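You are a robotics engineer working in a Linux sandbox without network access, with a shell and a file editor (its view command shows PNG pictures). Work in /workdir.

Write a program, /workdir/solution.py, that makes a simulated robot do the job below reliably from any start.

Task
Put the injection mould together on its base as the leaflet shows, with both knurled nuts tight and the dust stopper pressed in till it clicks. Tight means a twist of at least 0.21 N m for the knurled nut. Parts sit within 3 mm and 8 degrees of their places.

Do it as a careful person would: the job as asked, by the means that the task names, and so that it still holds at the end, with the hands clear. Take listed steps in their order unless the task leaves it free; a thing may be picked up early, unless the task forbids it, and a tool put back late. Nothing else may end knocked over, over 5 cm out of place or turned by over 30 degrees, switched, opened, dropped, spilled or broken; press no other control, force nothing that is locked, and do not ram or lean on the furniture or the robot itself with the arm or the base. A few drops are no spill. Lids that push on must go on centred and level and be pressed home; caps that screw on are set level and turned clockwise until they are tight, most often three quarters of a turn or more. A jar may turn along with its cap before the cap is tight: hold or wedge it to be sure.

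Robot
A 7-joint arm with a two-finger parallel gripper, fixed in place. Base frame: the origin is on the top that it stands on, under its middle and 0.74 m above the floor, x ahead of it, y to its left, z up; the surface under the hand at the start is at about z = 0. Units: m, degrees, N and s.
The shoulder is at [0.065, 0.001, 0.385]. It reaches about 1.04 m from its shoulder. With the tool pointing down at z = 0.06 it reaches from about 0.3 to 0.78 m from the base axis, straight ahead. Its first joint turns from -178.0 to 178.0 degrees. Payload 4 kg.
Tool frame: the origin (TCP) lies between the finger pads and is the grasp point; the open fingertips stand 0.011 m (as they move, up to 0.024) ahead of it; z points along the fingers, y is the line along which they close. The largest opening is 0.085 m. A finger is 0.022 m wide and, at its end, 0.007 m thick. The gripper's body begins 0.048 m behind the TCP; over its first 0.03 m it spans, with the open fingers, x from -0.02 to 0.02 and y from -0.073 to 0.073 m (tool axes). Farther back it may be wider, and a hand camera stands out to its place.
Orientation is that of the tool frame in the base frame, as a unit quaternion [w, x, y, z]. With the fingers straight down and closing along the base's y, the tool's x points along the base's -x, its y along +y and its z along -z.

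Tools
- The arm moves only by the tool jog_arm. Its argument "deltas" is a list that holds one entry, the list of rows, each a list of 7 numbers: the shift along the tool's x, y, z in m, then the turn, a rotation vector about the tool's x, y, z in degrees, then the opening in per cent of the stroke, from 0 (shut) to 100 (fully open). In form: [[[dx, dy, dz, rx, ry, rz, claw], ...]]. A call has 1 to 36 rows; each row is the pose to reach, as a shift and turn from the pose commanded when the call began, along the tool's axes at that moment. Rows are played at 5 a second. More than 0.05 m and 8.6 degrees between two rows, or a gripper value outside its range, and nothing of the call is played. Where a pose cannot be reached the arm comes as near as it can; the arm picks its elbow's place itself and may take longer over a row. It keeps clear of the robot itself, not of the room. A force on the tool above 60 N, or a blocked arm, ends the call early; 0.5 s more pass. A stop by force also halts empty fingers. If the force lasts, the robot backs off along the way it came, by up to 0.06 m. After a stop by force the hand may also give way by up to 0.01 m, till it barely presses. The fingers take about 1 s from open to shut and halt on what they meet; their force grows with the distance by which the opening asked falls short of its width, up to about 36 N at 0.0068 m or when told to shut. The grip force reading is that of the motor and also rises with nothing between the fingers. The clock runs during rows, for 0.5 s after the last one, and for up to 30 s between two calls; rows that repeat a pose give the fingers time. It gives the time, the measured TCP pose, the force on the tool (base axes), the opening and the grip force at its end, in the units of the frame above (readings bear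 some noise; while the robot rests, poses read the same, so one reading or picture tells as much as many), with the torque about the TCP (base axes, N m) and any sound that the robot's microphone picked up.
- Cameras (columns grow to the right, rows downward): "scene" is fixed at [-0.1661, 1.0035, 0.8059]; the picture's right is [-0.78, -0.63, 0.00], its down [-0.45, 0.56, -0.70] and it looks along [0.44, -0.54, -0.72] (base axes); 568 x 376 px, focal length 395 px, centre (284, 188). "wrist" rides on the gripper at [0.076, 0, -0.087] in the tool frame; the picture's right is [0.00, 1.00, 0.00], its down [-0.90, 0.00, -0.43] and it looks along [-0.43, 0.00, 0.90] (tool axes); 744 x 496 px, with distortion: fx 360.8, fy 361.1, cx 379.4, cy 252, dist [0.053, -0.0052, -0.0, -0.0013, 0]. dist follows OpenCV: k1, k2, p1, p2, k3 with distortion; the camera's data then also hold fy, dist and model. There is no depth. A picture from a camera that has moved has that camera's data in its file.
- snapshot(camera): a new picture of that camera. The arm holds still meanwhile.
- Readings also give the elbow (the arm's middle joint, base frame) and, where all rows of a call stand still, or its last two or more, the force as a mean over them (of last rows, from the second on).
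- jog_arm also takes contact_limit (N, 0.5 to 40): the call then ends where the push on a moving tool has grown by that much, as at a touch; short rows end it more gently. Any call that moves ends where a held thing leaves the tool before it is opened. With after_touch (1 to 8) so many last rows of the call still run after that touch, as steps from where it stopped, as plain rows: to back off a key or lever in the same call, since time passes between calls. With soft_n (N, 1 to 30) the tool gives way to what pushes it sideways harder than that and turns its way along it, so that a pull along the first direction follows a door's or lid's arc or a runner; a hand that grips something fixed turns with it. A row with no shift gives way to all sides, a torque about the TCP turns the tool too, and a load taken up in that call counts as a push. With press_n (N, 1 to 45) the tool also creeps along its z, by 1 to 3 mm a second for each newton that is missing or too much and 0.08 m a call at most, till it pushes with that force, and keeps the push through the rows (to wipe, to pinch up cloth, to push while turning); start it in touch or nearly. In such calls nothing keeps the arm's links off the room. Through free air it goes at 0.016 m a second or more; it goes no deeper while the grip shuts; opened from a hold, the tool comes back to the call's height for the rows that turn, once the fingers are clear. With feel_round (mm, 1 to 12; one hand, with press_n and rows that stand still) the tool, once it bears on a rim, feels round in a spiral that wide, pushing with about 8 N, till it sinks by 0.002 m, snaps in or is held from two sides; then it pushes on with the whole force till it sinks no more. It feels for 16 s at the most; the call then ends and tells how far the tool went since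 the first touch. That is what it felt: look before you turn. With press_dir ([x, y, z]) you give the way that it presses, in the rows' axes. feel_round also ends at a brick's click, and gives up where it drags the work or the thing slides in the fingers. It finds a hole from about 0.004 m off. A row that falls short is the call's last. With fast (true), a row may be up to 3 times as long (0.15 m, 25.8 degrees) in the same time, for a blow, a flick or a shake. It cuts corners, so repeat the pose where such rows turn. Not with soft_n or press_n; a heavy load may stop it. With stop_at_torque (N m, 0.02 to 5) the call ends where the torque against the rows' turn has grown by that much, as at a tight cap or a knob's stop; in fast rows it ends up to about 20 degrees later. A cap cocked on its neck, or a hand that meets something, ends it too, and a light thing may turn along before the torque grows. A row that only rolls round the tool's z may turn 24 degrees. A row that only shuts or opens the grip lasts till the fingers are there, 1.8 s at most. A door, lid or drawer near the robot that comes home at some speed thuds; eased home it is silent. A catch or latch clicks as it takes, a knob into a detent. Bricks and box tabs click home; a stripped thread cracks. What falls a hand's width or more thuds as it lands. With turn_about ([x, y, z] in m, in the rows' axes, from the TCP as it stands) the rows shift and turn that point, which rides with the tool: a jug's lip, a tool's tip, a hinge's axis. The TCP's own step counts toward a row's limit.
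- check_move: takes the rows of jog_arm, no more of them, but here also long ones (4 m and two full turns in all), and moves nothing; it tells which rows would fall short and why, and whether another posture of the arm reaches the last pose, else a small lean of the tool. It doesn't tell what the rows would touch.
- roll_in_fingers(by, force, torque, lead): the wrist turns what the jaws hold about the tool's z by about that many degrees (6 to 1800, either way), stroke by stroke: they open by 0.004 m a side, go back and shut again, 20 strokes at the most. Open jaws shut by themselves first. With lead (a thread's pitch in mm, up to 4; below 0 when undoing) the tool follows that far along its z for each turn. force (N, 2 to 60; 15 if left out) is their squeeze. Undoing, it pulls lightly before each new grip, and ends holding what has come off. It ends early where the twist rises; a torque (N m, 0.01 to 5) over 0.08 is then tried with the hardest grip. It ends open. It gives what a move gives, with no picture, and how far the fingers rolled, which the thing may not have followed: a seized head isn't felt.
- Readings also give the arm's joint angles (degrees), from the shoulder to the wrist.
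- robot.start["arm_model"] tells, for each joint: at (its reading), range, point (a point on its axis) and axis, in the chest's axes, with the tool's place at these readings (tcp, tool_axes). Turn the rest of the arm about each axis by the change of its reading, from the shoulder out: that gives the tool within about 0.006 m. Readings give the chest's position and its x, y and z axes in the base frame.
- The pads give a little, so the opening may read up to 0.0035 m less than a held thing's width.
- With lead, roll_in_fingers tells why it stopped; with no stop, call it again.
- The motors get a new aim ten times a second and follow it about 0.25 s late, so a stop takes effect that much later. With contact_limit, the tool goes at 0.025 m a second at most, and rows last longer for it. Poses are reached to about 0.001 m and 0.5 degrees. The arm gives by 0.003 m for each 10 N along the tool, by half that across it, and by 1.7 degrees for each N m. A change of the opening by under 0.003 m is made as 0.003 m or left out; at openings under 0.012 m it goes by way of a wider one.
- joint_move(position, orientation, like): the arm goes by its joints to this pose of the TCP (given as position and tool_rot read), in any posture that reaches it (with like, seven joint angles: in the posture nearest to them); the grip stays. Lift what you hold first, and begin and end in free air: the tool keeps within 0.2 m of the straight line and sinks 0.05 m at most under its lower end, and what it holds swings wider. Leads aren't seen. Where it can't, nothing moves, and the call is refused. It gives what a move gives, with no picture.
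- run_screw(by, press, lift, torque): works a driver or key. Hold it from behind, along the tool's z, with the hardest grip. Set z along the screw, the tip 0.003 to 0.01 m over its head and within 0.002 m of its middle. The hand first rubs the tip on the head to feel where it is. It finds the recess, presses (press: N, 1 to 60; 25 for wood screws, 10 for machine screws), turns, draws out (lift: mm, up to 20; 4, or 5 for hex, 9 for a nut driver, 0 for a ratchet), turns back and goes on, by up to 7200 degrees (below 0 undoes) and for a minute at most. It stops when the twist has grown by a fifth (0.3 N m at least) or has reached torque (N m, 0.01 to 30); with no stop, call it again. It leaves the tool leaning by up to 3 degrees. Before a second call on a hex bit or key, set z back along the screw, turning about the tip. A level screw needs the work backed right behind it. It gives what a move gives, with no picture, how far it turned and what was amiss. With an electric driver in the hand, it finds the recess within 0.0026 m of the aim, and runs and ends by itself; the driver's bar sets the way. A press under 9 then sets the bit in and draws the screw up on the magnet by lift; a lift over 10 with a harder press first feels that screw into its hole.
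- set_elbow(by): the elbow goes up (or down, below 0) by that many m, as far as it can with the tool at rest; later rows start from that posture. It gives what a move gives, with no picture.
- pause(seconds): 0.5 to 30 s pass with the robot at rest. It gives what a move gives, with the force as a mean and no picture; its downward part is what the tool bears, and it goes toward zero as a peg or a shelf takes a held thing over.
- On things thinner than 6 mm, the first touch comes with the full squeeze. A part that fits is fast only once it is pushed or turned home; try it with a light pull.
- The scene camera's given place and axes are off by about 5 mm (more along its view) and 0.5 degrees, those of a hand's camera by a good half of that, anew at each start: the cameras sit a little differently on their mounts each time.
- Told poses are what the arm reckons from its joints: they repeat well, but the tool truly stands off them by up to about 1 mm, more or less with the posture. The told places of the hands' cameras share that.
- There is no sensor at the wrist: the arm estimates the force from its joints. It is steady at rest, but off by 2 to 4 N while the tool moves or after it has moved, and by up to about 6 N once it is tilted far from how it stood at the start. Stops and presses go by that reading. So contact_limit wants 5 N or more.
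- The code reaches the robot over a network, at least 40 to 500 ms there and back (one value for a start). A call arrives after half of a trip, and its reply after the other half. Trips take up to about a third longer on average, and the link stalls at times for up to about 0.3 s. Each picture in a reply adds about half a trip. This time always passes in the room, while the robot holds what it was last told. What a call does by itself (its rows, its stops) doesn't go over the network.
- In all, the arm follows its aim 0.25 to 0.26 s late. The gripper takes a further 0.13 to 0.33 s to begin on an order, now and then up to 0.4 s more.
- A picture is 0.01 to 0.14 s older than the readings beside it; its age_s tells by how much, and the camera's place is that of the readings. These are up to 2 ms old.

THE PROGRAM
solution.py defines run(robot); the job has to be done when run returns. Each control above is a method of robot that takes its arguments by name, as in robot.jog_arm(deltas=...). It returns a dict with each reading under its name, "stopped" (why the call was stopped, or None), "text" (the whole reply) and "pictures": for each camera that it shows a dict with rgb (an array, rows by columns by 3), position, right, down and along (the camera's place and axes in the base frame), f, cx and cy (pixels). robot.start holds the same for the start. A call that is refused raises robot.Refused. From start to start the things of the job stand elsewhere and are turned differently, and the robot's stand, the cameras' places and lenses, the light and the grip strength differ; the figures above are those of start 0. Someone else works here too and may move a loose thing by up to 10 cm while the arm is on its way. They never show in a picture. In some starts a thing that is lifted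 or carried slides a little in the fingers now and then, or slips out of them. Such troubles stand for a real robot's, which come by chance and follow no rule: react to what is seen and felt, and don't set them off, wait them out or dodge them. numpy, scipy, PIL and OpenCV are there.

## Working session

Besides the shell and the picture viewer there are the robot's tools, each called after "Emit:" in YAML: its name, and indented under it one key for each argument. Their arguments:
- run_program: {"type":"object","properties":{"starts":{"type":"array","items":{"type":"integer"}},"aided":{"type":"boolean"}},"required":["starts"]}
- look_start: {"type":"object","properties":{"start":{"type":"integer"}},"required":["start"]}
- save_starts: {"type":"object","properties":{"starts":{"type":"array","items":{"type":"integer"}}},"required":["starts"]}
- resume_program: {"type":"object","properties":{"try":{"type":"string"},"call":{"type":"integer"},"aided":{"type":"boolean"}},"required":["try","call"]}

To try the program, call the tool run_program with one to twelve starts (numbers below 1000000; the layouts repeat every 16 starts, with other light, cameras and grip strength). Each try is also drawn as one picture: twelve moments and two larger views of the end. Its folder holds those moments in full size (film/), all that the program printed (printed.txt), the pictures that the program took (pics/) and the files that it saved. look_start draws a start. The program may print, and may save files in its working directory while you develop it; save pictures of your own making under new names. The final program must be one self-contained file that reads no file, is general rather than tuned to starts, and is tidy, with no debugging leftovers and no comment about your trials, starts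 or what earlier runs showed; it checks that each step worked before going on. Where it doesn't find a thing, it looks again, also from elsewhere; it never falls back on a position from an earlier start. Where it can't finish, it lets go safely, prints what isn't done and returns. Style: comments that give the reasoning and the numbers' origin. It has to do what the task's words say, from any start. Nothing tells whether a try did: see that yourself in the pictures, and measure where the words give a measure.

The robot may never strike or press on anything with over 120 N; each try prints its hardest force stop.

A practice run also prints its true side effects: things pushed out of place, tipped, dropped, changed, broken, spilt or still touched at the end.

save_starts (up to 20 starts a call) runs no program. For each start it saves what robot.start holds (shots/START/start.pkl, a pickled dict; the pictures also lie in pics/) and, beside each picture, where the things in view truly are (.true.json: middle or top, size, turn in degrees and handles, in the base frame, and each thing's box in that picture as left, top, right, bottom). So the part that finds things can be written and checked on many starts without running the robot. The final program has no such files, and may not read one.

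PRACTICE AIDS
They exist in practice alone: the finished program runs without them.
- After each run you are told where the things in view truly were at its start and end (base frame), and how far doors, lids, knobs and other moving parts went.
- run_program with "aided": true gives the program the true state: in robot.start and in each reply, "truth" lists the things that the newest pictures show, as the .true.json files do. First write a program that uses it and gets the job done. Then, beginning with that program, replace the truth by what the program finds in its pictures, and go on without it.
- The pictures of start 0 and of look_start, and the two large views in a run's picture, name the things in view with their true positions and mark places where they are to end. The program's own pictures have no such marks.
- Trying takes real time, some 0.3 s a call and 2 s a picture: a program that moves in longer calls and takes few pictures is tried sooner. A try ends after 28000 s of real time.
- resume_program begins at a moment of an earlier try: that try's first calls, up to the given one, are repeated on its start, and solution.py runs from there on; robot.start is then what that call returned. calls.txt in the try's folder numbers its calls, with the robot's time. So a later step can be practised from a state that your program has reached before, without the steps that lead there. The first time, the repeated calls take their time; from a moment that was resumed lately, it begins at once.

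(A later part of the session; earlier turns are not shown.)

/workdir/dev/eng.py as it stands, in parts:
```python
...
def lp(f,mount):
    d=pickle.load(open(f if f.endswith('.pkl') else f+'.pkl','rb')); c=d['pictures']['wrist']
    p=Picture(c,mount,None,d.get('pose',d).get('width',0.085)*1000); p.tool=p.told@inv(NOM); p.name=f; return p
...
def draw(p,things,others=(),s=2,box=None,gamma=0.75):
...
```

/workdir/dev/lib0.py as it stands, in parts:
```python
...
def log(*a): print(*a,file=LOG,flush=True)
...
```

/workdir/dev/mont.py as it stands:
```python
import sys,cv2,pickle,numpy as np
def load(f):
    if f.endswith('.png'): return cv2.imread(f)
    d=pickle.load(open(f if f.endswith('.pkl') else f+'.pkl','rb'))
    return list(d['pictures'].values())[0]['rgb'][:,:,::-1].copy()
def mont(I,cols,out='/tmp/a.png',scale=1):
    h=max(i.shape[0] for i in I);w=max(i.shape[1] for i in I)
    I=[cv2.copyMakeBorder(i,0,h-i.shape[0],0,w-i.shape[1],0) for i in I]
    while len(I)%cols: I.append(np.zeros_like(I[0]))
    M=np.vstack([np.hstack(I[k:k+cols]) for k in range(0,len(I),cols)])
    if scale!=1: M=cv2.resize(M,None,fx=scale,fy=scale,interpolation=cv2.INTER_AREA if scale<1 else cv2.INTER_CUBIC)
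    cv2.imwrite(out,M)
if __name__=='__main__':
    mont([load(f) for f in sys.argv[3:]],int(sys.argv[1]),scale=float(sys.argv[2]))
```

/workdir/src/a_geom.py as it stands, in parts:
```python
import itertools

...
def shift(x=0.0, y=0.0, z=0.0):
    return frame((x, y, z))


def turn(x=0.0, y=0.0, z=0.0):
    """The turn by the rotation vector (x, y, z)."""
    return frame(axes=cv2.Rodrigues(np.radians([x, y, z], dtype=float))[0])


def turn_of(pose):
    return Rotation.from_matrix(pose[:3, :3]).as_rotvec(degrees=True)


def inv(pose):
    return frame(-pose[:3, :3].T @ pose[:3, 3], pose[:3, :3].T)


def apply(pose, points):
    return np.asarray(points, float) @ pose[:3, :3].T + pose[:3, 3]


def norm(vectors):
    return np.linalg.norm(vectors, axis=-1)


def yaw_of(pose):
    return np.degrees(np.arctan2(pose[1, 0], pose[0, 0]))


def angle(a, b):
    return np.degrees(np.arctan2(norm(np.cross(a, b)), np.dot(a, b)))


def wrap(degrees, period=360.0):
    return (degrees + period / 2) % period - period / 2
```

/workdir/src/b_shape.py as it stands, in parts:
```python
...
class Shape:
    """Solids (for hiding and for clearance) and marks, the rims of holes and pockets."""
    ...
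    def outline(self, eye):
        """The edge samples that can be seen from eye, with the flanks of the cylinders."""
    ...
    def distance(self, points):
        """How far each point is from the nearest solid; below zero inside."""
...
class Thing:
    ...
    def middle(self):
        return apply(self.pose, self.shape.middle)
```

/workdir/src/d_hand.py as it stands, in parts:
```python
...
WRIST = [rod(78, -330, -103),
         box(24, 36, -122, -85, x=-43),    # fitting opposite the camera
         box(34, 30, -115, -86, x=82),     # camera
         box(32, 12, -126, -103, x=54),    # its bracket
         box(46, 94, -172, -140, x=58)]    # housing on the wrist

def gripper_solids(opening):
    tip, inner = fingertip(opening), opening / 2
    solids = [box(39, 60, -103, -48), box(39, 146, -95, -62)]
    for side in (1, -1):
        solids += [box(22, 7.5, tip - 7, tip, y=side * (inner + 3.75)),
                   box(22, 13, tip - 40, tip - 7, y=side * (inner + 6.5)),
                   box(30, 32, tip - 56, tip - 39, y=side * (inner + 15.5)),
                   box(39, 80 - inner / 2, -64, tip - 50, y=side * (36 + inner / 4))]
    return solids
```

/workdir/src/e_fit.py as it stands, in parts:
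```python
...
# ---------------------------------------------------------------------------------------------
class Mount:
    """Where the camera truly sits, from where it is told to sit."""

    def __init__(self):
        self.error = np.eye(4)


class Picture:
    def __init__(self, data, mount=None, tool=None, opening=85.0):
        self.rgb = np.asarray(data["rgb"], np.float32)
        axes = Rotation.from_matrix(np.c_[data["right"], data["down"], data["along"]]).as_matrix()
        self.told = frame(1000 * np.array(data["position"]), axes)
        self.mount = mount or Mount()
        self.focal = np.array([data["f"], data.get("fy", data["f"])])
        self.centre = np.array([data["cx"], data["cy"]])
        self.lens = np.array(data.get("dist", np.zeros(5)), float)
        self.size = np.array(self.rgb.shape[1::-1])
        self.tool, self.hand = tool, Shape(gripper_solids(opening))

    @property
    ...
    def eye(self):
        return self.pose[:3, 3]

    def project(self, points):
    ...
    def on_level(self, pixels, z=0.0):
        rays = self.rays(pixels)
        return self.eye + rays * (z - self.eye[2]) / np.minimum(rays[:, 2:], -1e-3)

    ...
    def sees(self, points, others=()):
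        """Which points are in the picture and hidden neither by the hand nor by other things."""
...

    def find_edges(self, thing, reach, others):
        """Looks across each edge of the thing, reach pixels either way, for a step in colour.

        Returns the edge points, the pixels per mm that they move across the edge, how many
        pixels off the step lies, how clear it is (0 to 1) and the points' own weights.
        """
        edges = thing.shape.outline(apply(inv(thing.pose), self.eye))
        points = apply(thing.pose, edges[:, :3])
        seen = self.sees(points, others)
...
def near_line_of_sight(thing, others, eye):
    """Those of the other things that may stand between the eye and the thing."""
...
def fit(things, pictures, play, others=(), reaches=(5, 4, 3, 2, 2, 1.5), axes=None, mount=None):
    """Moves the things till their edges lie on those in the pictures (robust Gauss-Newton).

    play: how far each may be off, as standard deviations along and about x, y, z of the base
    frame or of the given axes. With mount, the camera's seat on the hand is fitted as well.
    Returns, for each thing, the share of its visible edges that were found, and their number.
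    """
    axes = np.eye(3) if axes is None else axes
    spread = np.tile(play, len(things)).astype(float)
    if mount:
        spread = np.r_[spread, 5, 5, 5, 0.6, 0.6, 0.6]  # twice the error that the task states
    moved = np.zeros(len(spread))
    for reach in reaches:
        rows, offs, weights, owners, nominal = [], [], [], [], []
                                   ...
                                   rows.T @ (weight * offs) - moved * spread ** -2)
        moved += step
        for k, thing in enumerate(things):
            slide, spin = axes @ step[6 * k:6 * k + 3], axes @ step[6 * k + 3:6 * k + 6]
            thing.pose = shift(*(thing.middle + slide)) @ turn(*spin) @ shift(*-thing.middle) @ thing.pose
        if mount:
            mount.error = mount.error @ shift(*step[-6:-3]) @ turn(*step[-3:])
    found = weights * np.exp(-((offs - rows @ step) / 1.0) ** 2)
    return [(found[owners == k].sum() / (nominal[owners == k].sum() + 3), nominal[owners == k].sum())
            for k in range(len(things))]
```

View /tmp/a.png

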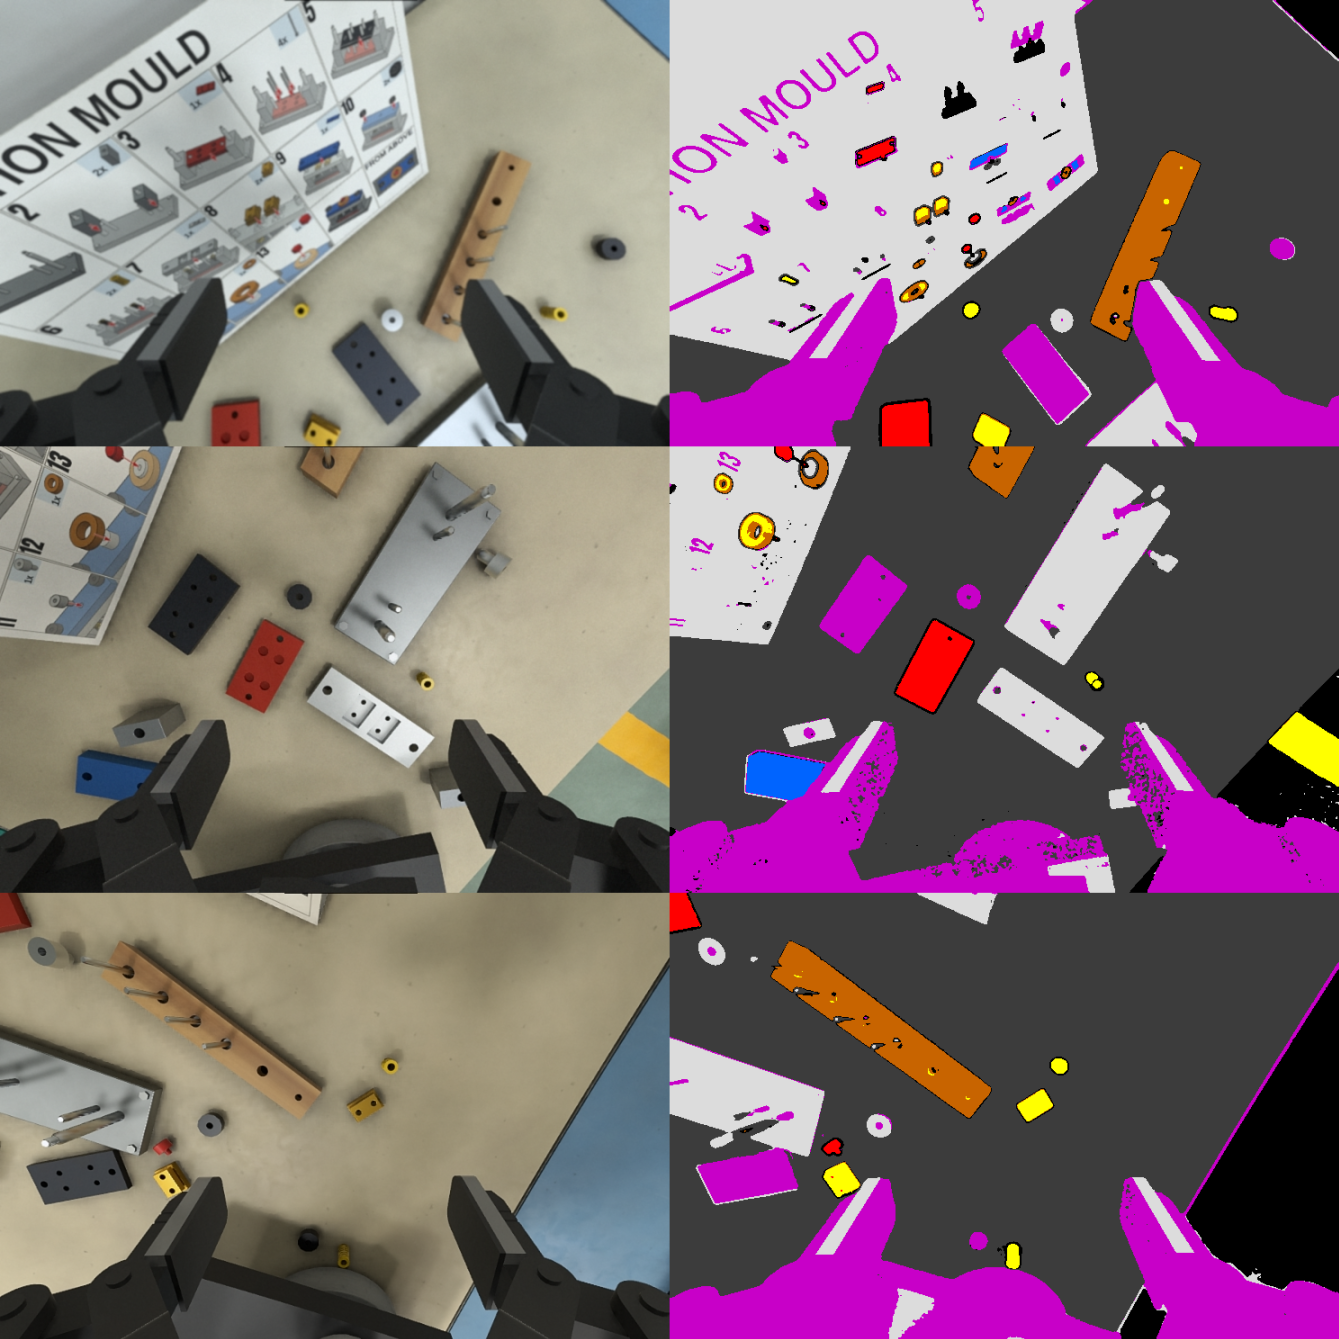

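```bash
cd /workdir; python - <<'E'
s=open('src/e_fit.py').read()
s=s.replace('''class Mount:
    """Where the camera truly sits, from where it is told to sit."""

    def __init__(self):
        self.error = np.eye(4)
''','''class Mount:
    """What is learnt about a camera: where it truly sits, from where it is told to sit, and the
    hue that the table has in its pictures (the logarithms of red and of blue over green)."""

    def __init__(self):
        self.error = np.eye(4)
        self.table = np.array([0.06, -0.17])  # beige

    def learn_table(self, pictures):
        hues = np.vstack([picture.hue[::4, ::4].reshape(-1, 2) for picture in pictures])
        for spread in (0.12, 0.07, 0.05):
            alike = (np.abs(hues - self.table) < spread).all(1)
            if alike.any():
                self.table = np.median(hues[alike], 0)
''')
s=s.replace('''        self.tool, self.hand = tool, Shape(gripper_solids(opening))
''','''        self.tool, self.hand = tool, hand_shape(round(opening))
        logs = np.log(cv2.GaussianBlur(self.rgb, (0, 0), 0.9) + 8)
        self.hue = logs[..., ::2] - logs[..., 1:2]
''')
s=s.replace('''    def find_edges(self''','''    def coloured(self, colour):
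        return COLOURS[colour](*np.moveaxis(self.hue - self.mount.table, 2, 0))

    def shadow(self, shape, pose, grow=0):
        """The mask of the pixels that a shape covers, grown by so many pixels."""
        mask = np.zeros(self.rgb.shape[:2], np.uint8)
        for cage in shape.cages:
            points = apply(pose, cage[:, :3])
            points = points[apply(inv(self.pose), points)[:, 2] > 5]
            if len(points):
                hull = cv2.convexHull(np.round(self.project(points)).astype(np.int32))
                cv2.fillConvexPoly(mask, hull, 1)
        return cv2.dilate(mask, np.ones((2 * grow + 1,) * 2, np.uint8)) > 0

    @functools.cached_property
    def grain(self):
        """The edges' directions as doubled angles, so that either sign of a step counts alike."""
        smooth = cv2.GaussianBlur(self.rgb, (0, 0), 0.7)
        u, v = (cv2.Sobel(smooth, -1, *order) / 8 for order in ((1, 0), (0, 1)))
        power = (u * u + v * v).sum(2) + (0.02 * (norm(smooth) + 60)) ** 2
        return np.dstack([(u * u - v * v).sum(2) / power, 2 * (u * v).sum(2) / power])

    def find_edges(self''')
s=s.replace('''class Mount:''','''# Hues against the table's, as tests on (red over green, blue over green).
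COLOURS = {
    "table": lambda r, b: (abs(r) < 0.06) & (abs(b) < 0.07),
    "grey": lambda r, b: (b > 0.07) & (b < 0.4) & (r > -0.22) & (r < 0.05),
    "wood": lambda r, b: (r > 0.09) & (r < 0.45) & (b > -0.42) & (b < -0.08),
    "yellow": lambda r, b: (b < -0.36) & (r > -0.15) & (r < 0.55),
    "red": lambda r, b: r > 0.55,
    "blue": lambda r, b: (r < -0.3) & (b > 0.4),
}


class Mount:''')
open('src/e_fit.py','w').write(s)
s=open('src/a_geom.py').read()
s=s.replace('import itertools','import functools\nimport itertools')
open('src/a_geom.py','w').write(s)
s=open('src/d_hand.py').read()
s=s.replace('''def gripper_solids(opening):
''','''@functools.lru_cache(None)
def hand_shape(opening, with_wrist=False):
''').replace("    return solids\n","    return Shape(solids + WRIST * with_wrist)\n")
open('src/d_hand.py','w').write(s)
E
cat > src/f_find.py <<'E'


# ---------------------------------------------------------------------------------------------
# Finding things: a patch of colour tells where to look, the edges tell what lies there and how.
# ---------------------------------------------------------------------------------------------
KINDS = {"blue": ["cavity"], "red": ["ejector", "stopper"], "yellow": ["insert", "ring", "spring"],
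         "wood": ["rack"], "grey": ["base", "core", "retainer", "spacer", "nut", "bush", "pin"]}
COLOUR_OF = {kind: colour for colour, kinds in KINDS.items() for kind in kinds}
ON_TABLE = (8, 8, 0.3, 0.3, 0.3, 8)  # play of a thing that rests on the table, in mm and degrees


def match(kind, rest, picture, patch, count=2):
    """Slides the outline of a thing over a patch, turned every way; returns the best guesses."""
    shape = SHAPES[kind]
    rows, columns = np.nonzero(patch)
    centre = np.array([columns.mean(), rows.mean()])
    level = apply(rest, shape.solids[shape.solids[:, 3:6].prod(1).argmax(), :3])[2]
    spot = picture.on_level(centre, level)[0] * (1, 1, 0)
    radius = shape.radius * picture.focal[0] / norm(spot - picture.eye)
    # Scaled down so that a turn of half a step moves the outline by less than two pixels.
    scale = min(1.0, 26 / radius)
    half = int(1.6 * radius * scale) + 3
    span = half + int(scale * (max(np.ptp(rows), np.ptp(columns)) / 2 + 0.4 * radius)) + 2
    field = np.dstack([picture.grain / np.sqrt(scale), patch.astype(np.float32)])
    field = cv2.getRectSubPix(field, (round((2 * span + 1) / scale),) * 2, tuple(centre))
    field = cv2.GaussianBlur(cv2.resize(field, (2 * span + 1,) * 2, interpolation=cv2.INTER_AREA), (0, 0), 0.8)
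    upright = abs(rest[2, 2]) > 0.99
    sweep = 1 if kind in ROUND and upright else 360 if kind in (*ROUND, "rack", "leaflet") or not upright else 180
    guesses = []
    for yaw in range(0, sweep, 12 if radius < 20 else 6):
        pose = shift(*spot) @ turn(z=yaw) @ rest
        edges = shape.outline(apply(inv(pose), picture.eye))
        pixels = picture.project(apply(pose, edges[:, :3]))
        along = picture.project(apply(pose, edges[:, :3] + 0.1 * edges[:, 3:6])) - pixels
        u, v = (along / (norm(along)[:, None] + 1e-9)).T
        cells = np.clip(np.round((pixels - centre) * scale).astype(np.int32) + half, 0, 2 * half)
        stencil = np.zeros((2 * half + 1, 2 * half + 1, 3), np.float32)
        body = cv2.fillConvexPoly(stencil[..., 0].copy(), cv2.convexHull(cells), 1.0)
        stencil[..., 2] = 0.4 * body / body.sum()
        weight = edges[:, 6] / edges[:, 6].sum()
        np.add.at(stencil, (cells[:, 1], cells[:, 0], 0), weight * (v * v - u * u))
        np.add.at(stencil, (cells[:, 1], cells[:, 0], 1), weight * -2 * u * v)
        _, score, _, cell = cv2.minMaxLoc(cv2.matchTemplate(field, stencil, cv2.TM_CCORR))
        place = picture.on_level(centre + (np.array(cell) + half - span) / scale, level)[0] * (1, 1, 0)
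        guesses.append((score, yaw, place))
    best = []
    for score, yaw, place in sorted(guesses, key=lambda guess: -guess[0]):
        if len(best) < count and all(abs(wrap(yaw - other[1], sweep)) > 20 for other in best):
            best.append((score, yaw, place))
    return [(score, Thing(kind, shift(*place) @ turn(z=yaw) @ rest)) for score, yaw, place in best]


def find_leaflet(scene):
    """The leaflet is the largest patch of fine dark print on white in the scene camera's picture."""
    light = scene.rgb.mean(2)
    paper = cv2.morphologyEx(light, cv2.MORPH_CLOSE, np.ones((5, 5), np.uint8))
    ink = (light < 0.8 * paper) & (paper > 0.8 * np.median(light)) & scene.coloured("grey")
    dense = cv2.GaussianBlur(ink.astype(np.float32), (0, 0), 6) > 0.1
    _, labels, sizes, _ = cv2.connectedComponentsWithStats(dense.astype(np.uint8))
    return labels == 1 + sizes[1:, cv2.CC_STAT_AREA].argmax()
E
cat > dev/m2.py <<'E'
exec(open('/workdir/dev/eng.py').read())
I=[]
for s in range(int(sys.argv[1]),int(sys.argv[2])):
    d=pickle.load(open(f'shots/{s}/start.pkl','rb'))
    p=Picture(d['pictures']['scene']); p.mount.learn_table([p])
    m=find_leaflet(p)
    G=match('leaflet',RESTS['leaflet'][0],p,m,3); R=[]
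    for sc,t in G:
        q=fit([t],[p],(30,30,.3,.3,.3,8),reaches=(8,6,4,3,2,2))[0][0]; R.append((q,sc,t))
    q,sc,t=max(R,key=lambda r:r[0]); print(s,[(round(r[0],2),round(r[1],2)) for r in R],t.middle,round(yaw_of(t.pose)))
    im=draw(p,[t],s=1); im[cv2.morphologyEx(m.astype('u1'),cv2.MORPH_GRADIENT,np.ones((2,2)))>0]=(0,0,255); I.append(im)
mont(I,4,scale=0.68)
E
python dev/m2.py 0 16
```

```text
Traceback (most recent call last):
  File "/workdir/dev/m2.py", line 6, in <module>
    m=find_leaflet(p)
  File "/workdir/src/f_find.py", line 60, in find_leaflet
    return labels == 1 + sizes[1:, cv2.CC_STAT_AREA].argmax()
                         ~~~~~~~~~~~~~~~~~~~~~~~~~~~~~~~~~~^^
ValueError: attempt to get argmax of an empty sequence
```

View /tmp/a.png

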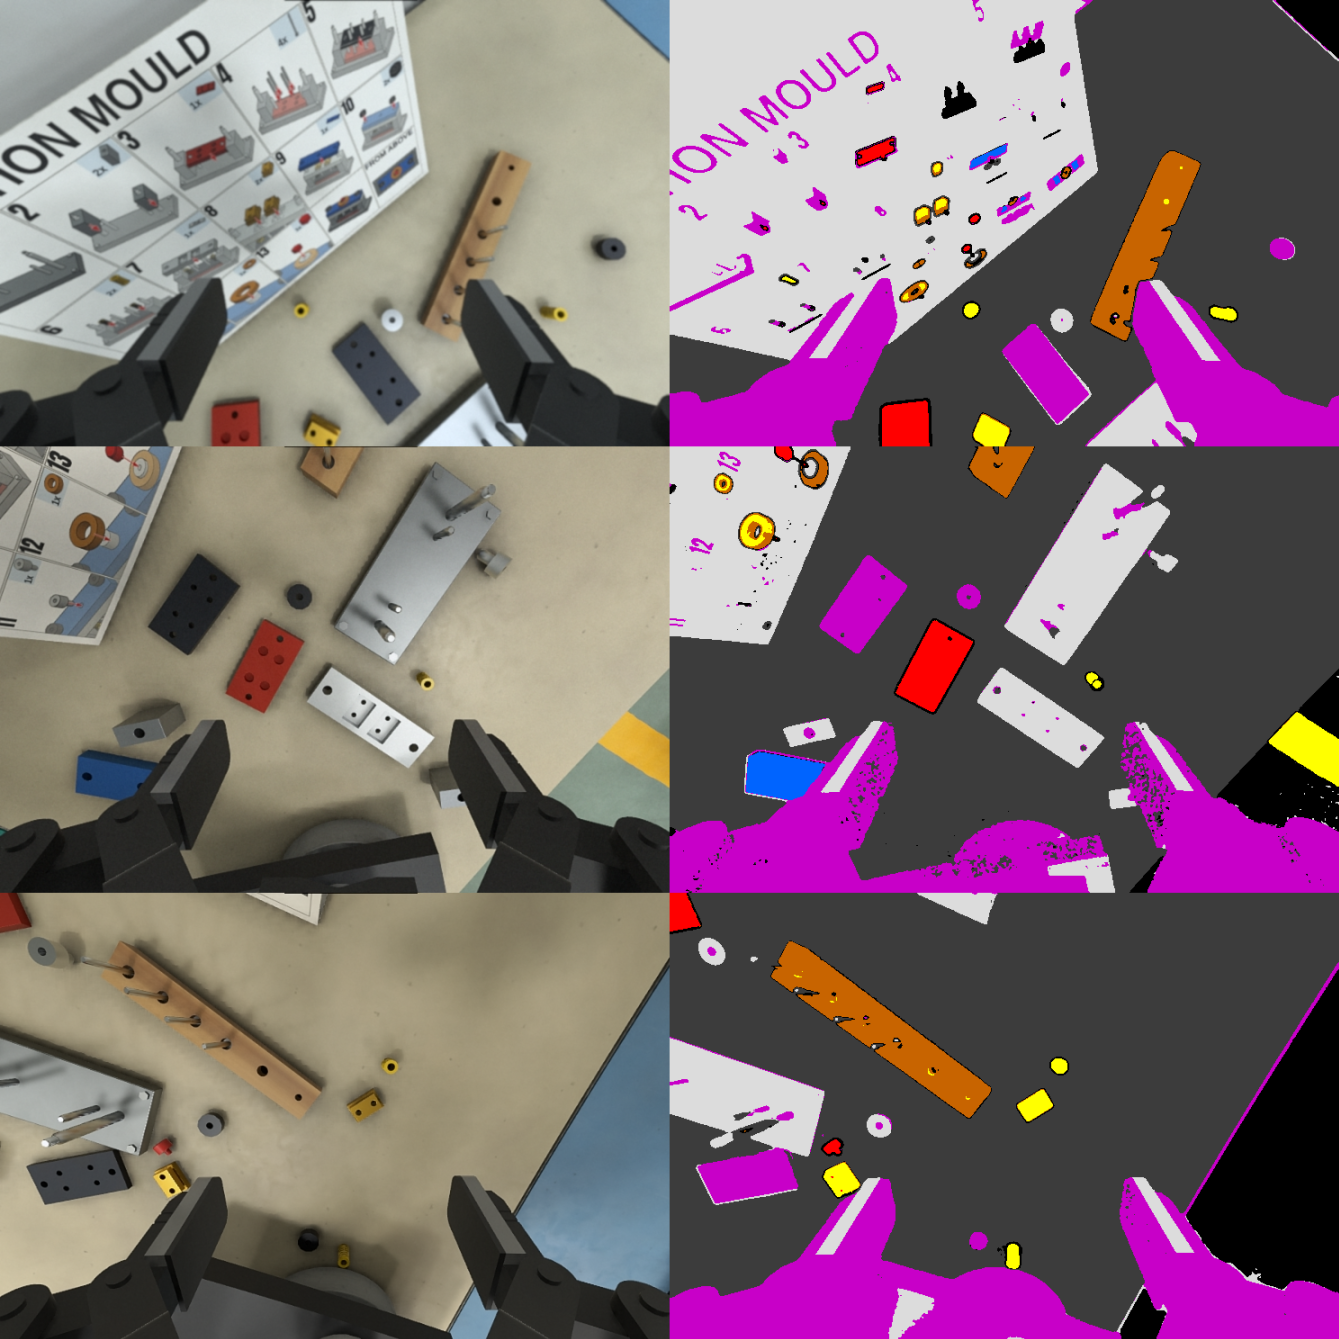

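```bash
cd /workdir; sed -i 's/ \& scene.coloured("grey")/ \& (norm(scene.hue) < 0.3)/' src/f_find.py; rm /tmp/a.png; python dev/m2.py 0 16
```

```text
Traceback (most recent call last):
  File "/workdir/dev/m2.py", line 7, in <module>
    G=match('leaflet',RESTS['leaflet'][0],p,m,3); R=[]
  File "/workdir/src/f_find.py", line 25, in match
    field = cv2.getRectSubPix(field, (round((2 * span + 1) / scale),) * 2, tuple(centre))
cv2.error: OpenCV(4.12.0) /io/opencv/modules/imgproc/src/samplers.cpp:420: error: (-210:Unsupported format or combination of formats) Unsupported combination of input and output formats in function 'getRectSubPix'
```

```bash
cd /workdir; python - <<'E'
s=open('src/f_find.py').read()
s=s.replace("field = np.dstack([picture.grain / np.sqrt(scale), patch.astype(np.float32)])","field = np.dstack([picture.grain / np.sqrt(scale), patch]).astype(np.float32)")
open('src/f_find.py','w').write(s)
E
time python dev/m2.py 0 16
```

```text
0 [(np.float64(0.7), 1.01), (np.float64(0.38), 0.61), (np.float64(0.34), 0.52)] [607.49 390.47 128.95] -92
1 [(np.float64(0.74), 1.0), (np.float64(0.26), 0.63), (np.float64(0.21), 0.63)] [487.79 587.4  128.92] 0
2 [(np.float64(0.8), 1.12), (np.float64(0.46), 0.69), (np.float64(0.33), 0.65)] [ 733.41 -108.5   128.79] -134
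3 [(np.float64(0.59), 1.06), (np.float64(0.31), 0.84), (np.float64(0.41), 0.75)] [704.88 168.6  128.89] -45
4 [(np.float64(0.72), 0.92), (np.float64(0.53), 0.65), (np.float64(0.34), 0.56)] [718.16 133.25 128.83] -46
5 [(np.float64(0.74), 1.01), (np.float64(0.33), 0.78), (np.float64(0.49), 0.75)] [755.06  96.1  128.82] -45
6 [(np.float64(0.68), 0.98), (np.float64(0.36), 0.7), (np.float64(0.32), 0.62)] [611.63 229.46 128.85] -45
7 [(np.float64(0.87), 1.15), (np.float64(0.48), 0.77), (np.float64(0.39), 0.7)] [496.38 546.4  128.95] 0
8 [(np.float64(0.86), 1.03), (np.float64(0.47), 0.69), (np.float64(0.36), 0.64)] [693.53 143.33 128.84] -44
9 [(np.float64(0.73), 0.96), (np.float64(0.37), 0.66), (np.float64(0.39), 0.61)] [361.48 587.52 128.86] 1
10 [(np.float64(0.63), 0.99), (np.float64(0.41), 0.69), (np.float64(0.5), 0.65)] [348.8  545.81 128.98] 7
11 [(np.float64(0.62), 0.96), (np.float64(0.38), 0.64), (np.float64(0.27), 0.59)] [453.4  508.01 128.9 ] 0
12 [(np.float64(0.8), 0.95), (np.float64(0.55), 0.72), (np.float64(0.38), 0.72)] [ 560.94 -265.51  128.88] -135
13 [(np.float64(0.64), 1.08), (np.float64(0.4), 0.73), (np.float64(0.35), 0.68)] [460.94 582.79 128.77] -5
14 [(np.float64(0.68), 1.08), (np.float64(0.4), 0.71), (np.float64(0.35), 0.64)] [422.64 606.22 128.88] 2
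15 [(np.float64(0.69), 0.96), (np.float64(0.23), 0.64), (np.float64(0.36), 0.59)] [641.82 150.52 128.9 ] -44
real	0m4.303s
user	0m4.421s
sys	0m0.092s
```

View /tmp/a.png

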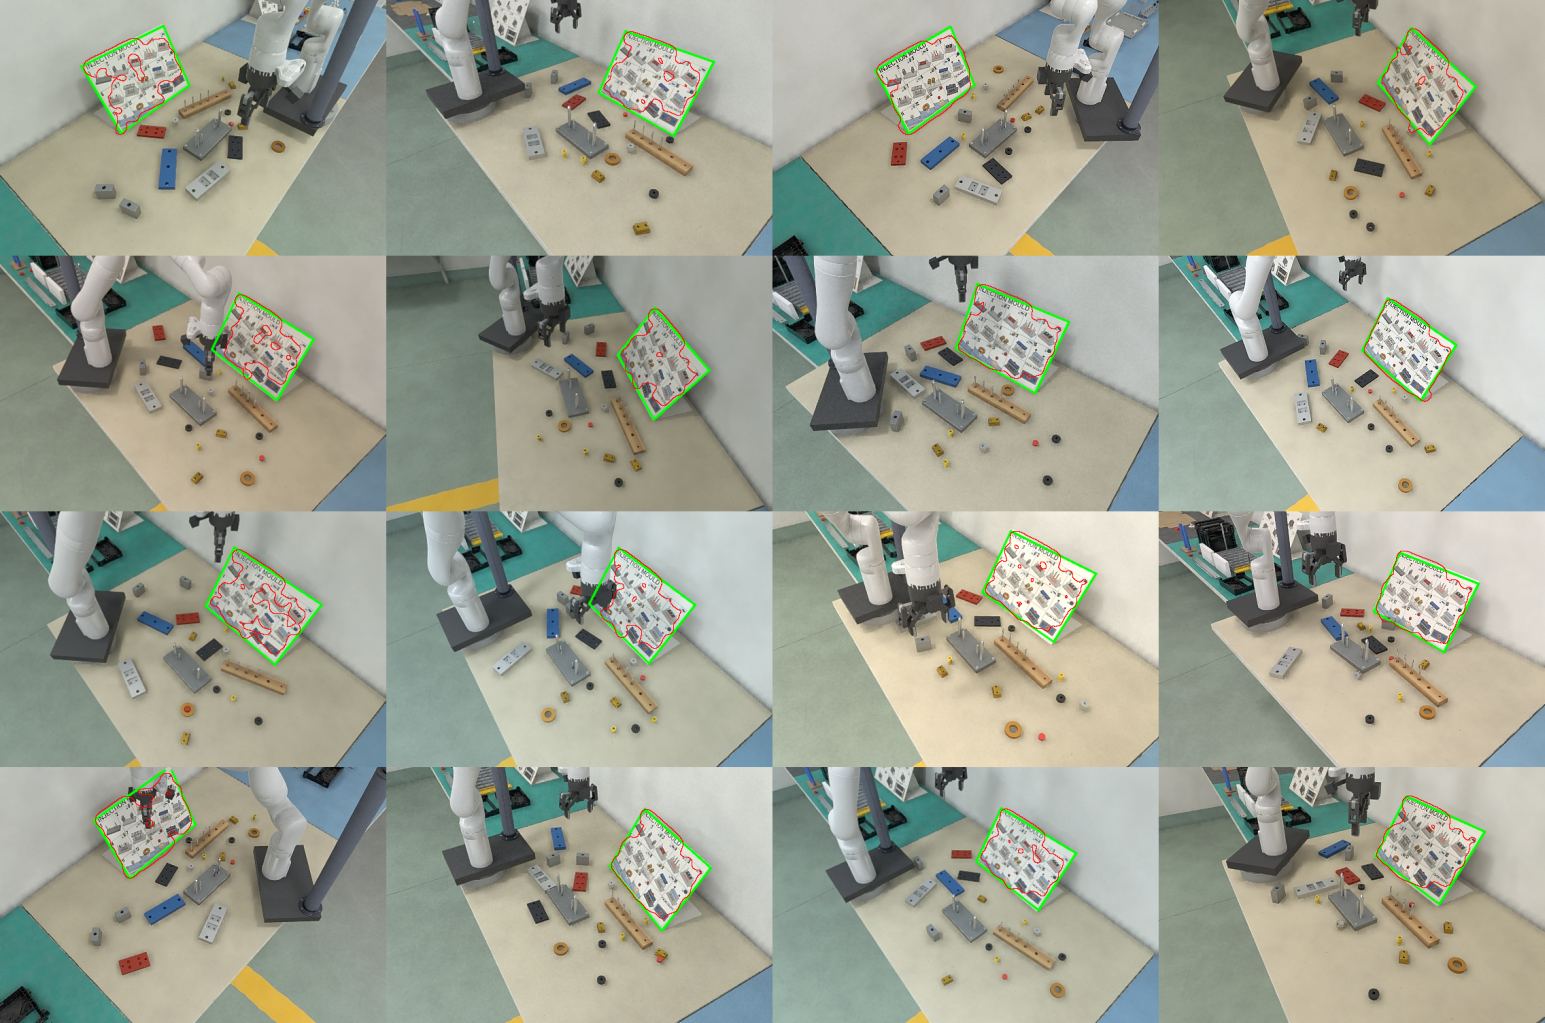

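```bash
cd /workdir; python - <<'E'
s=open('src/f_find.py').read()
i=s.index('def find_leaflet')
s=s[:i]+'''def find_leaflet(scene):
    """The leaflet is the largest patch of fine dark print on white in the scene camera's picture."""
    light = scene.rgb.mean(2)
    paper = cv2.morphologyEx(light, cv2.MORPH_CLOSE, np.ones((5, 5), np.uint8))
    ink = (light < 0.8 * paper) & (paper > 0.8 * np.median(light)) & (norm(scene.hue) < 0.3)
    for patch in split(cv2.GaussianBlur(ink.astype(np.float32), (0, 0), 6) > 0.1, 2000):
        for _, leaflet in match("leaflet", RESTS["leaflet"][0], scene, patch):
            if fit([leaflet], [scene], (30, 30, 0.3, 0.3, 0.3, 8), reaches=(8, 6, 4, 3, 2, 2))[0] > 0.45:
                return leaflet
    return None


def split(mask, least):
    """The connected patches of at least so many pixels, largest first."""
    _, labels, sizes, _ = cv2.connectedComponentsWithStats(mask.astype(np.uint8), connectivity=4)
    sizes = sizes[1:, cv2.CC_STAT_AREA]
    return [labels == k + 1 for k in np.argsort(-sizes) if sizes[k] >= least]


def unexplained(picture, things):
    """The mask of the table top, less what the hand and the known things cover."""
    table = np.zeros(picture.rgb.shape[:2], np.uint8)
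    pieces = split(picture.coloured("table"), table.size / 50)
    if pieces:
        cv2.fillConvexPoly(table, cv2.convexHull(cv2.findNonZero(np.any(pieces, 0).astype(np.uint8))), 1)
    free = table > 0
    if picture.tool is not None:
        free &= ~picture.shadow(picture.hand, picture.tool, 5)
    for thing in things:
        free &= ~picture.shadow(thing.shape, thing.pose, {"leaflet": 10, "stand": 4}.get(thing.kind, 2))
    return free


def view_of(thing, picture, things):
    """The share of the thing's outline that the picture can show."""
    points = apply(thing.pose, thing.shape.points[::3])
    return picture.sees(points, near_line_of_sight(thing, things, picture.eye)).mean()


def has_colour(thing, picture, things):
    """The share of the thing's colour in what the picture shows of its upper side."""
    shape, random = thing.shape, np.random.default_rng(0)
    points = random.uniform(shape.low, shape.high, (400, 3))
    points = apply(thing.pose, points[shape.distance(points) < -0.8])
    points[:, 2] = 0.25 * points[:, 2] + 0.75 * points[:, 2].max()
    points = points[picture.sees(points, near_line_of_sight(thing, things, picture.eye))]
    if len(points) < 5:
        return np.nan
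    columns, rows = np.round(picture.project(points)).astype(int).T
    return picture.coloured(COLOUR_OF[thing.kind])[rows, columns].mean()


def overlap(one, other):
    """How deep two things would be in each other; below zero, how far apart they are."""
    gap = norm(one.middle - other.middle) - one.shape.radius - other.shape.radius
    if gap > 20:
        return -gap
    between = inv(one.pose) @ other.pose
    return -min(one.shape.distance(apply(between, other.shape.points)).min(),
                other.shape.distance(apply(inv(between), one.shape.points)).min())


def identify(patch, colour, picture, pictures, things):
    """The thing that best explains a patch, judged by all the pictures that show its place."""
    rows, columns = np.nonzero(patch)
    spot = picture.on_level((columns.mean(), rows.mean()))[0] * (1, 1, 0)
    best = None
    for fallen in (False, True):
        guesses = []
        for kind in KINDS[colour]:
            for rest in RESTS[kind][1:] if fallen else RESTS[kind][:1]:
                # Only the top of a metal part may show its colour, and patches may run together.
                if 0.12 < patch.sum() / (picture.shadow(SHAPES[kind], shift(*spot) @ rest).sum() + 1) < 2.5:
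                    guesses += match(kind, rest, picture, patch)
        for _, thing in sorted(guesses, key=lambda guess: -guess[0])[:5]:
            if view_of(thing, picture, things) < 0.5:
                continue
            play = (5, 5, 0.5, 3, 3, 8) if fallen else ON_TABLE
            fit([thing], [picture], play, things, (4, 3, 2))
            witnesses = sorted((other for other in pictures if view_of(thing, other, things) > 0.6),
                               key=lambda other: norm(other.eye - thing.middle))
            witnesses = [picture] + [other for other in witnesses if other is not picture][:3]
            edges = fit([thing], witnesses, play, things, (3, 2, 1.5))[0]
            hue = np.nanmean([has_colour(thing, other, things) for other in witnesses])
            explains = (picture.shadow(thing.shape, thing.pose, 2) & patch).sum() / patch.sum()
            thing.merit = edges * min(1, 2 * hue) * min(1, 1.3 * explains) * (0.9 if fallen else 1)
            DBG(thing, edges, hue, explains, len(witnesses))
            if best is None or thing.merit > best.merit:
                best = thing
        if best and best.merit > 0.6:
            break
    return best


def scan(picture, pictures, things, least, colours=tuple(KINDS)):
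    """Adds what is new in the picture to the list of things."""
    free = unexplained(picture, things)
    for colour in colours:
        mask = cv2.morphologyEx((picture.coloured(colour) & free).astype(np.uint8), cv2.MORPH_OPEN, np.ones((3, 3))) > 0
        while patches := split(mask, 20):
            thing = identify(patches[0], colour, picture, pictures, things)
            if thing and thing.merit > least and all(overlap(thing, other) < 4 for other in things):
                things.append(thing)
                free &= ~picture.shadow(thing.shape, thing.pose, 2)
                mask &= free
            else:
                mask &= ~patches[0]
'''
open('src/f_find.py','w').write(s)
s=open('src/e_fit.py').read()
s=s.replace('''    Returns, for each thing, the share of its visible edges that were found, and their number.''','''    Returns, for each thing, the share of its visible edges that were found.''')
s=s.replace('''    return [(found[owners == k].sum() / (nominal[owners == k].sum() + 3), nominal[owners == k].sum())
            for k in range(len(things))]''','''    return [found[owners == k].sum() / (nominal[owners == k].sum() + 3) for k in range(len(things))]''')
s=s.replace('''    def coloured(self, colour):
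        return COLOURS[colour](*np.moveaxis(self.hue - self.mount.table, 2, 0))
''','''    def coloured(self, colour):
        if colour not in self.masks:
            self.masks[colour] = COLOURS[colour](*np.moveaxis(self.hue - self.mount.table, 2, 0))
        return self.masks[colour]
''').replace('''        self.hue = logs[..., ::2] - logs[..., 1:2]
''','''        self.hue, self.masks = logs[..., ::2] - logs[..., 1:2], {}
''')
open('src/e_fit.py','w').write(s)
E
cat >> dev/eng.py <<'E'
import json,time
def DBG(*a): pass
NAMES={'ejector plate':'ejector','retainer plate':'retainer','core plate':'core','cavity plate':'cavity','ejector pin':'pin','spacer block':'spacer','core insert':'insert','return spring':'spring','sprue bush':'bush','locating ring':'ring','knurled nut':'nut','dust stopper':'stopper'}
def truth(s):
    R=[]
    for c in ('scene','wrist'):
        for t in json.load(open(f'/workdir/shots/{s}/pics/000_{c}.true.json'))['things']:
            if t['name'] in NAMES: R.append((NAMES[t['name']],1000*np.array(t['centre']),t['yaw'],t['tilt']))
    return R
def desc(t): return f"{t.kind:9s} {t.middle[0]:6.1f} {t.middle[1]:6.1f} {t.middle[2]:5.1f} yaw {yaw_of(t.pose):5.0f} tilt {angle(t.pose[:3,2],UP):4.0f} m {t.merit:.2f}"
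E
cat > dev/m3.py <<'E'
exec(open('/workdir/dev/eng.py').read())
import collections
V=os.environ.get('V')
if V:
    def DBG(t,*a): print('      ',desc(t),np.round(a,2))
for run in sys.argv[1:]:
    s=int(run.split('start')[1]); t0=time.time()
    M=Mount(); P=[lp(f,M) for f in sorted(glob.glob(f'runs/{run}/s[0-9]*.pkl'))]; M.learn_table(P)
    d=pickle.load(open(f'shots/{s}/start.pkl','rb'))
    W=[Thing('stand',np.eye(4)),find_leaflet(Picture(d['pictures']['scene']))]
    for p in P: scan(p,[p],W,0.55,('blue','red','wood'))
    big=[t for t in W if t.kind in('cavity','ejector','rack')]
    fit(big,P,ON_TABLE,W,(8,6,4,3,2,1.5),mount=M); fit([W[1]],P,(15,15,1,2,2,2),W,(12,8,6,4,3))
    W=W[:2]+big
    for least in (0.55,0.35):
      for p in P:
        if V: print(p.name)
        scan(p,P,W,least)
    print(run,M.error[:3,3],turn_of(M.error),'t',round(time.time()-t0,1),dict(collections.Counter(t.kind for t in W)))
    TR=truth(s)
    for t in W[2:]:
        e=[(norm(c-t.middle),c-t.middle,tl) for k,c,y,tl in TR if k==t.kind]; e=min(e,key=lambda x:x[0]) if e else None
        print('  ',desc(t),(e[1].round(1),e[2]) if e and e[0]<30 else '')
    pickle.dump(([(t.kind,t.pose) for t in W],M.error),open(f'dev/w{s}.pkl','wb'))
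E
python dev/m3.py 008_start0 008_start8
```

```text
008_start0 [ 1.7  -1.57 -4.13] [-0.04  0.07  0.15] t 32.9 {'stand': 1, 'leaflet': 1, 'rack': 1, 'cavity': 1, 'ejector': 1, 'insert': 2, 'spring': 2, 'nut': 4, 'stopper': 1, 'base': 1, 'retainer': 1, 'bush': 3, 'core': 1, 'ring': 1, 'spacer': 3}
   rack       367.3  266.8  11.7 yaw  -107 tilt    0 m 0.79 
   cavity     259.1  628.0   8.9 yaw   129 tilt    0 m 0.77 (array([-0.1,  0. ,  0.1]), 0)
   ejector    434.9  538.9   5.9 yaw    32 tilt    0 m 0.84 (array([0.1, 0.1, 0.1]), 0)
   insert     351.3   77.2   9.5 yaw    54 tilt    0 m 0.77 (array([-0.3, -0.2,  0.5]), 0)
   spring     408.9   70.0  14.5 yaw     0 tilt    0 m 0.83 (array([0.1, 0. , 0.5]), 0)
   spring     140.3   25.8  14.5 yaw     0 tilt    0 m 0.76 
   nut        259.1  251.8   7.8 yaw     0 tilt    0 m 0.80 (array([-0.1,  0.2,  0.2]), 0)
   nut        143.2   79.8   7.8 yaw     0 tilt    0 m 0.70 
   stopper    206.2  297.8   9.9 yaw   102 tilt   90 m 0.57 
   insert     165.3  280.4   9.8 yaw   136 tilt    0 m 0.80 (array([-0.3, -0.4,  0.2]), 0)
   base       235.3  423.9  60.6 yaw    90 tilt    0 m 0.59 
   retainer   128.6  390.6   4.9 yaw   122 tilt    0 m 0.83 (array([0.4, 0.4, 0.1]), 0)
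   bush       386.5  446.7  16.7 yaw     0 tilt    0 m 0.69 (array([0.5, 0.3, 0.3]), 0)
   core       117.3  577.2   9.9 yaw    82 tilt    0 m 0.83 (array([-0.3, -0.2,  0.1]), 0)
   ring         1.6  284.7   5.9 yaw    -0 tilt    0 m 0.89 (array([-0.6,  0.3,  0.1]), 0)
   spacer     236.5  823.2  25.8 yaw   105 tilt    0 m 0.83 (array([ 0.5, -0.2,  0.2]), 0)
   spacer     343.7  834.7  26.0 yaw   131 tilt    0 m 0.80 (array([0.3, 0.3, 0. ]), 0)
   nut        541.0  615.6  14.8 yaw    94 tilt   87 m 0.43 
   spacer     664.4  643.3  13.0 yaw    27 tilt   90 m 0.37 
   bush       593.1  629.5  11.8 yaw   109 tilt   78 m 0.48 
   bush       708.1  671.5  11.8 yaw   109 tilt   78 m 0.64 
   nut        751.1  -38.7  14.8 yaw    -1 tilt  103 m 0.48 
008_start8 [-1.53  1.68  2.12] [ 0.08 -0.09 -0.32] t 35.2 {'stand': 1, 'leaflet': 1, 'ejector': 1, 'cavity': 1, 'ring': 1, 'core': 1, 'retainer': 1, 'nut': 2, 'spring': 2, 'bush': 1, 'spacer': 2, 'rack': 1, 'insert': 2, 'base': 1}
   ejector    412.7  160.8   6.0 yaw    12 tilt    0 m 0.72 (array([0.3, 0.2, 0. ]), 0)
   cavity     266.5  122.7   9.1 yaw   155 tilt    0 m 0.71 (array([-0.5,  0.3, -0.1]), 0)
   ring       450.4 -268.4   6.2 yaw    -0 tilt    0 m 0.74 (array([-0.4, -0.6, -0.2]), 0)
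   core       216.3 -158.1  10.1 yaw   123 tilt    0 m 0.61 (array([-0.3,  0.1, -0.1]), 0)
   retainer   520.5    1.3   4.8 yaw    46 tilt    0 m 0.67 (array([ 0.5, -0.3,  0.2]), 0)
   nut        556.6 -182.1   8.0 yaw    -0 tilt    0 m 0.59 
   spring     587.4  103.9  14.8 yaw    -0 tilt    0 m 0.63 (array([-0.4,  0.1,  0.2]), 0)
   bush       588.9  -10.4  17.1 yaw    -0 tilt    0 m 0.62 (array([ 0.1, -0.6, -0.1]), 0)
   spacer     382.5  372.9  26.1 yaw    58 tilt    0 m 0.59 (array([ 0.5,  0.1, -0.1]), 0)
   spacer     156.7  304.6  26.0 yaw   146 tilt    0 m 0.63 (array([0.3, 0.4, 0. ]), 0)
   spring     619.8 -215.6  14.7 yaw    -0 tilt    0 m 0.60 (array([ 0.2, -0.4,  0.3]), 0)
   rack       700.4 -116.9  12.1 yaw   -20 tilt    0 m 0.57 
   nut        711.3 -291.2   8.0 yaw     0 tilt    0 m 0.60 
   insert     452.5 -371.1  10.0 yaw   168 tilt    0 m 0.53 (array([-0.5,  0.1,  0. ]), 0)
   base       432.3  -99.5  60.9 yaw   135 tilt    0 m 0.44 
   insert     445.0   61.4   9.9 yaw   161 tilt    0 m 0.54 (array([-0. , -0.4,  0.1]), 0)/workdir/src/f_find.py:136: RuntimeWarning: Mean of empty slice
  hue = np.nanmean([has_colour(thing, other, things) for other in witnesses])
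```

```bash
cd /workdir; python -m cProfile -s tottime dev/m3.py 008_start15 2>&1 | cut -c1-150 | head -52
```

```text
/workdir/src/f_find.py:136: RuntimeWarning: Mean of empty slice
  hue = np.nanmean([has_colour(thing, other, things) for other in witnesses])
008_start15 [ 0.57  2.06 -5.69] [ 0.09  0.13 -0.02] t 50.2 {'stand': 1, 'leaflet': 1, 'ejector': 1, 'cavity': 1, 'rack': 1, 'spacer': 4, 'spring': 2, 
   ejector    359.5   31.7   5.8 yaw   137 tilt    0 m 0.83 (array([-0.5,  0.3,  0.2]), 0)
   cavity     237.5  236.3   8.9 yaw    63 tilt    0 m 0.71 (array([-0.5,  0.7,  0.1]), 0)
   rack       637.5 -178.8  11.9 yaw   -45 tilt    0 m 0.69 
   spacer     148.6 -179.6  25.9 yaw   177 tilt    0 m 0.66 (array([0.4, 0.6, 0.1]), 0)
   spring     299.1 -164.9  14.6 yaw    -0 tilt    0 m 0.77 (array([-0.1, -0.1,  0.4]), 0)
   base       432.2 -170.5  60.3 yaw   135 tilt    0 m 0.57 
   core       263.9  -88.0   9.8 yaw    42 tilt    0 m 0.78 (array([0.1, 0. , 0.2]), 0)
   retainer   451.8   93.4   4.7 yaw   127 tilt    0 m 0.80 (array([0.2, 0.6, 0.3]), 0)
   nut        435.4  -35.6   7.9 yaw    -0 tilt    0 m 0.80 
   spacer     323.7  185.0  25.9 yaw    -0 tilt    0 m 0.72 (array([0.3, 0. , 0.1]), 0)
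   stopper    640.6  -97.7   9.9 yaw     0 tilt    0 m 0.65 
   spacer     562.3  321.4  13.0 yaw   -43 tilt  100 m 0.62 
   insert     770.7 -181.1  10.0 yaw     5 tilt    0 m 0.71 (array([-0.7,  0.1,  0. ]), 0)
   ring       799.1 -334.1   6.1 yaw    -0 tilt    0 m 0.87 (array([-0.1, -0.9, -0.1]), 0)
   insert     644.1 -346.5  10.0 yaw     5 tilt    0 m 0.71 (array([-0.1, -0.5, -0. ]), 0)
   spring     622.6 -289.9  14.7 yaw     0 tilt    0 m 0.77 (array([-0.6, -0.1,  0.3]), 0)
   nut        584.3 -496.9   7.9 yaw     0 tilt    0 m 0.72 
   bush       424.3 -262.2  11.7 yaw  -141 tilt   67 m 0.52 (array([-0.3,  0.2, -0.7]), 66)
   spacer     816.9  207.6  13.0 yaw    44 tilt  101 m 0.41 
   nut        832.1  149.7  14.9 yaw    46 tilt   98 m 0.58 
         12110644 function calls (12092758 primitive calls) in 50.643 seconds

   Ordered by: internal time

   ncalls  tottime  percall  cumtime  percall filename:lineno(function)
    10517   28.818    0.003   28.818    0.003 {matchTemplate}
   478933    3.343    0.000    3.343    0.000 {method 'reduce' of 'numpy.ufunc' objects}
    36381    2.317    0.000    4.812    0.000 b_shape.py:68(hides)
    48228    1.384    0.000    2.870    0.000 e_fit.py:55(project)
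   402067    1.050    0.000    1.109    0.000 a_geom.py:39(apply)
      427    0.950    0.002   37.998    0.089 f_find.py:12(match)
      437    0.754    0.002    0.756    0.002 _shape_base_impl.py:676(dstack)
   214250    0.595    0.000    1.195    0.000 _linalg.py:2623(norm)
    49916    0.594    0.000    0.878    0.000 _index_tricks_impl.py:344(__getitem__)
     8033    0.526    0.000    2.108    0.000 e_fit.py:149(near_line_of_sight)
    14856    0.488    0.000    0.488    0.000 {convexHull}
    14146    0.488    0.000    4.277    0.000 b_shape.py:55(outline)
     3629    0.468    0.000    5.279    0.001 e_fit.py:115(find_edges)
   217043    0.406    0.000    0.456    0.000 _methods.py:98(_clip)
    34966    0.356    0.000    1.676    0.000 b_shape.py:14(line)
      659    0.313    0.000    7.089    0.011 e_fit.py:161(fit)
    89002    0.294    0.000    0.573    0.000 a_geom.py:35(inv)
      533    0.283    0.001    0.283    0.001 {method 'nonzero' of 'numpy.ndarray' objects}
    21034    0.257    0.000    0.257    0.000 {method 'at' of 'numpy.ufunc' objects}
    10551    0.243    0.000    0.243    0.000 {remap}
   133890    0.234    0.000    0.310    0.000 _twodim_base_impl.py:176(eye)
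   119553    0.225    0.000    0.345    0.000 numeric.py:1420(normalize_axis_tuple)
    51745    0.190    0.000    0.220    0.000 shape_base.py:380(stack)
   217043    0.184    0.000    0.916    0.000 fromnumeric.py:2241(clip)
```

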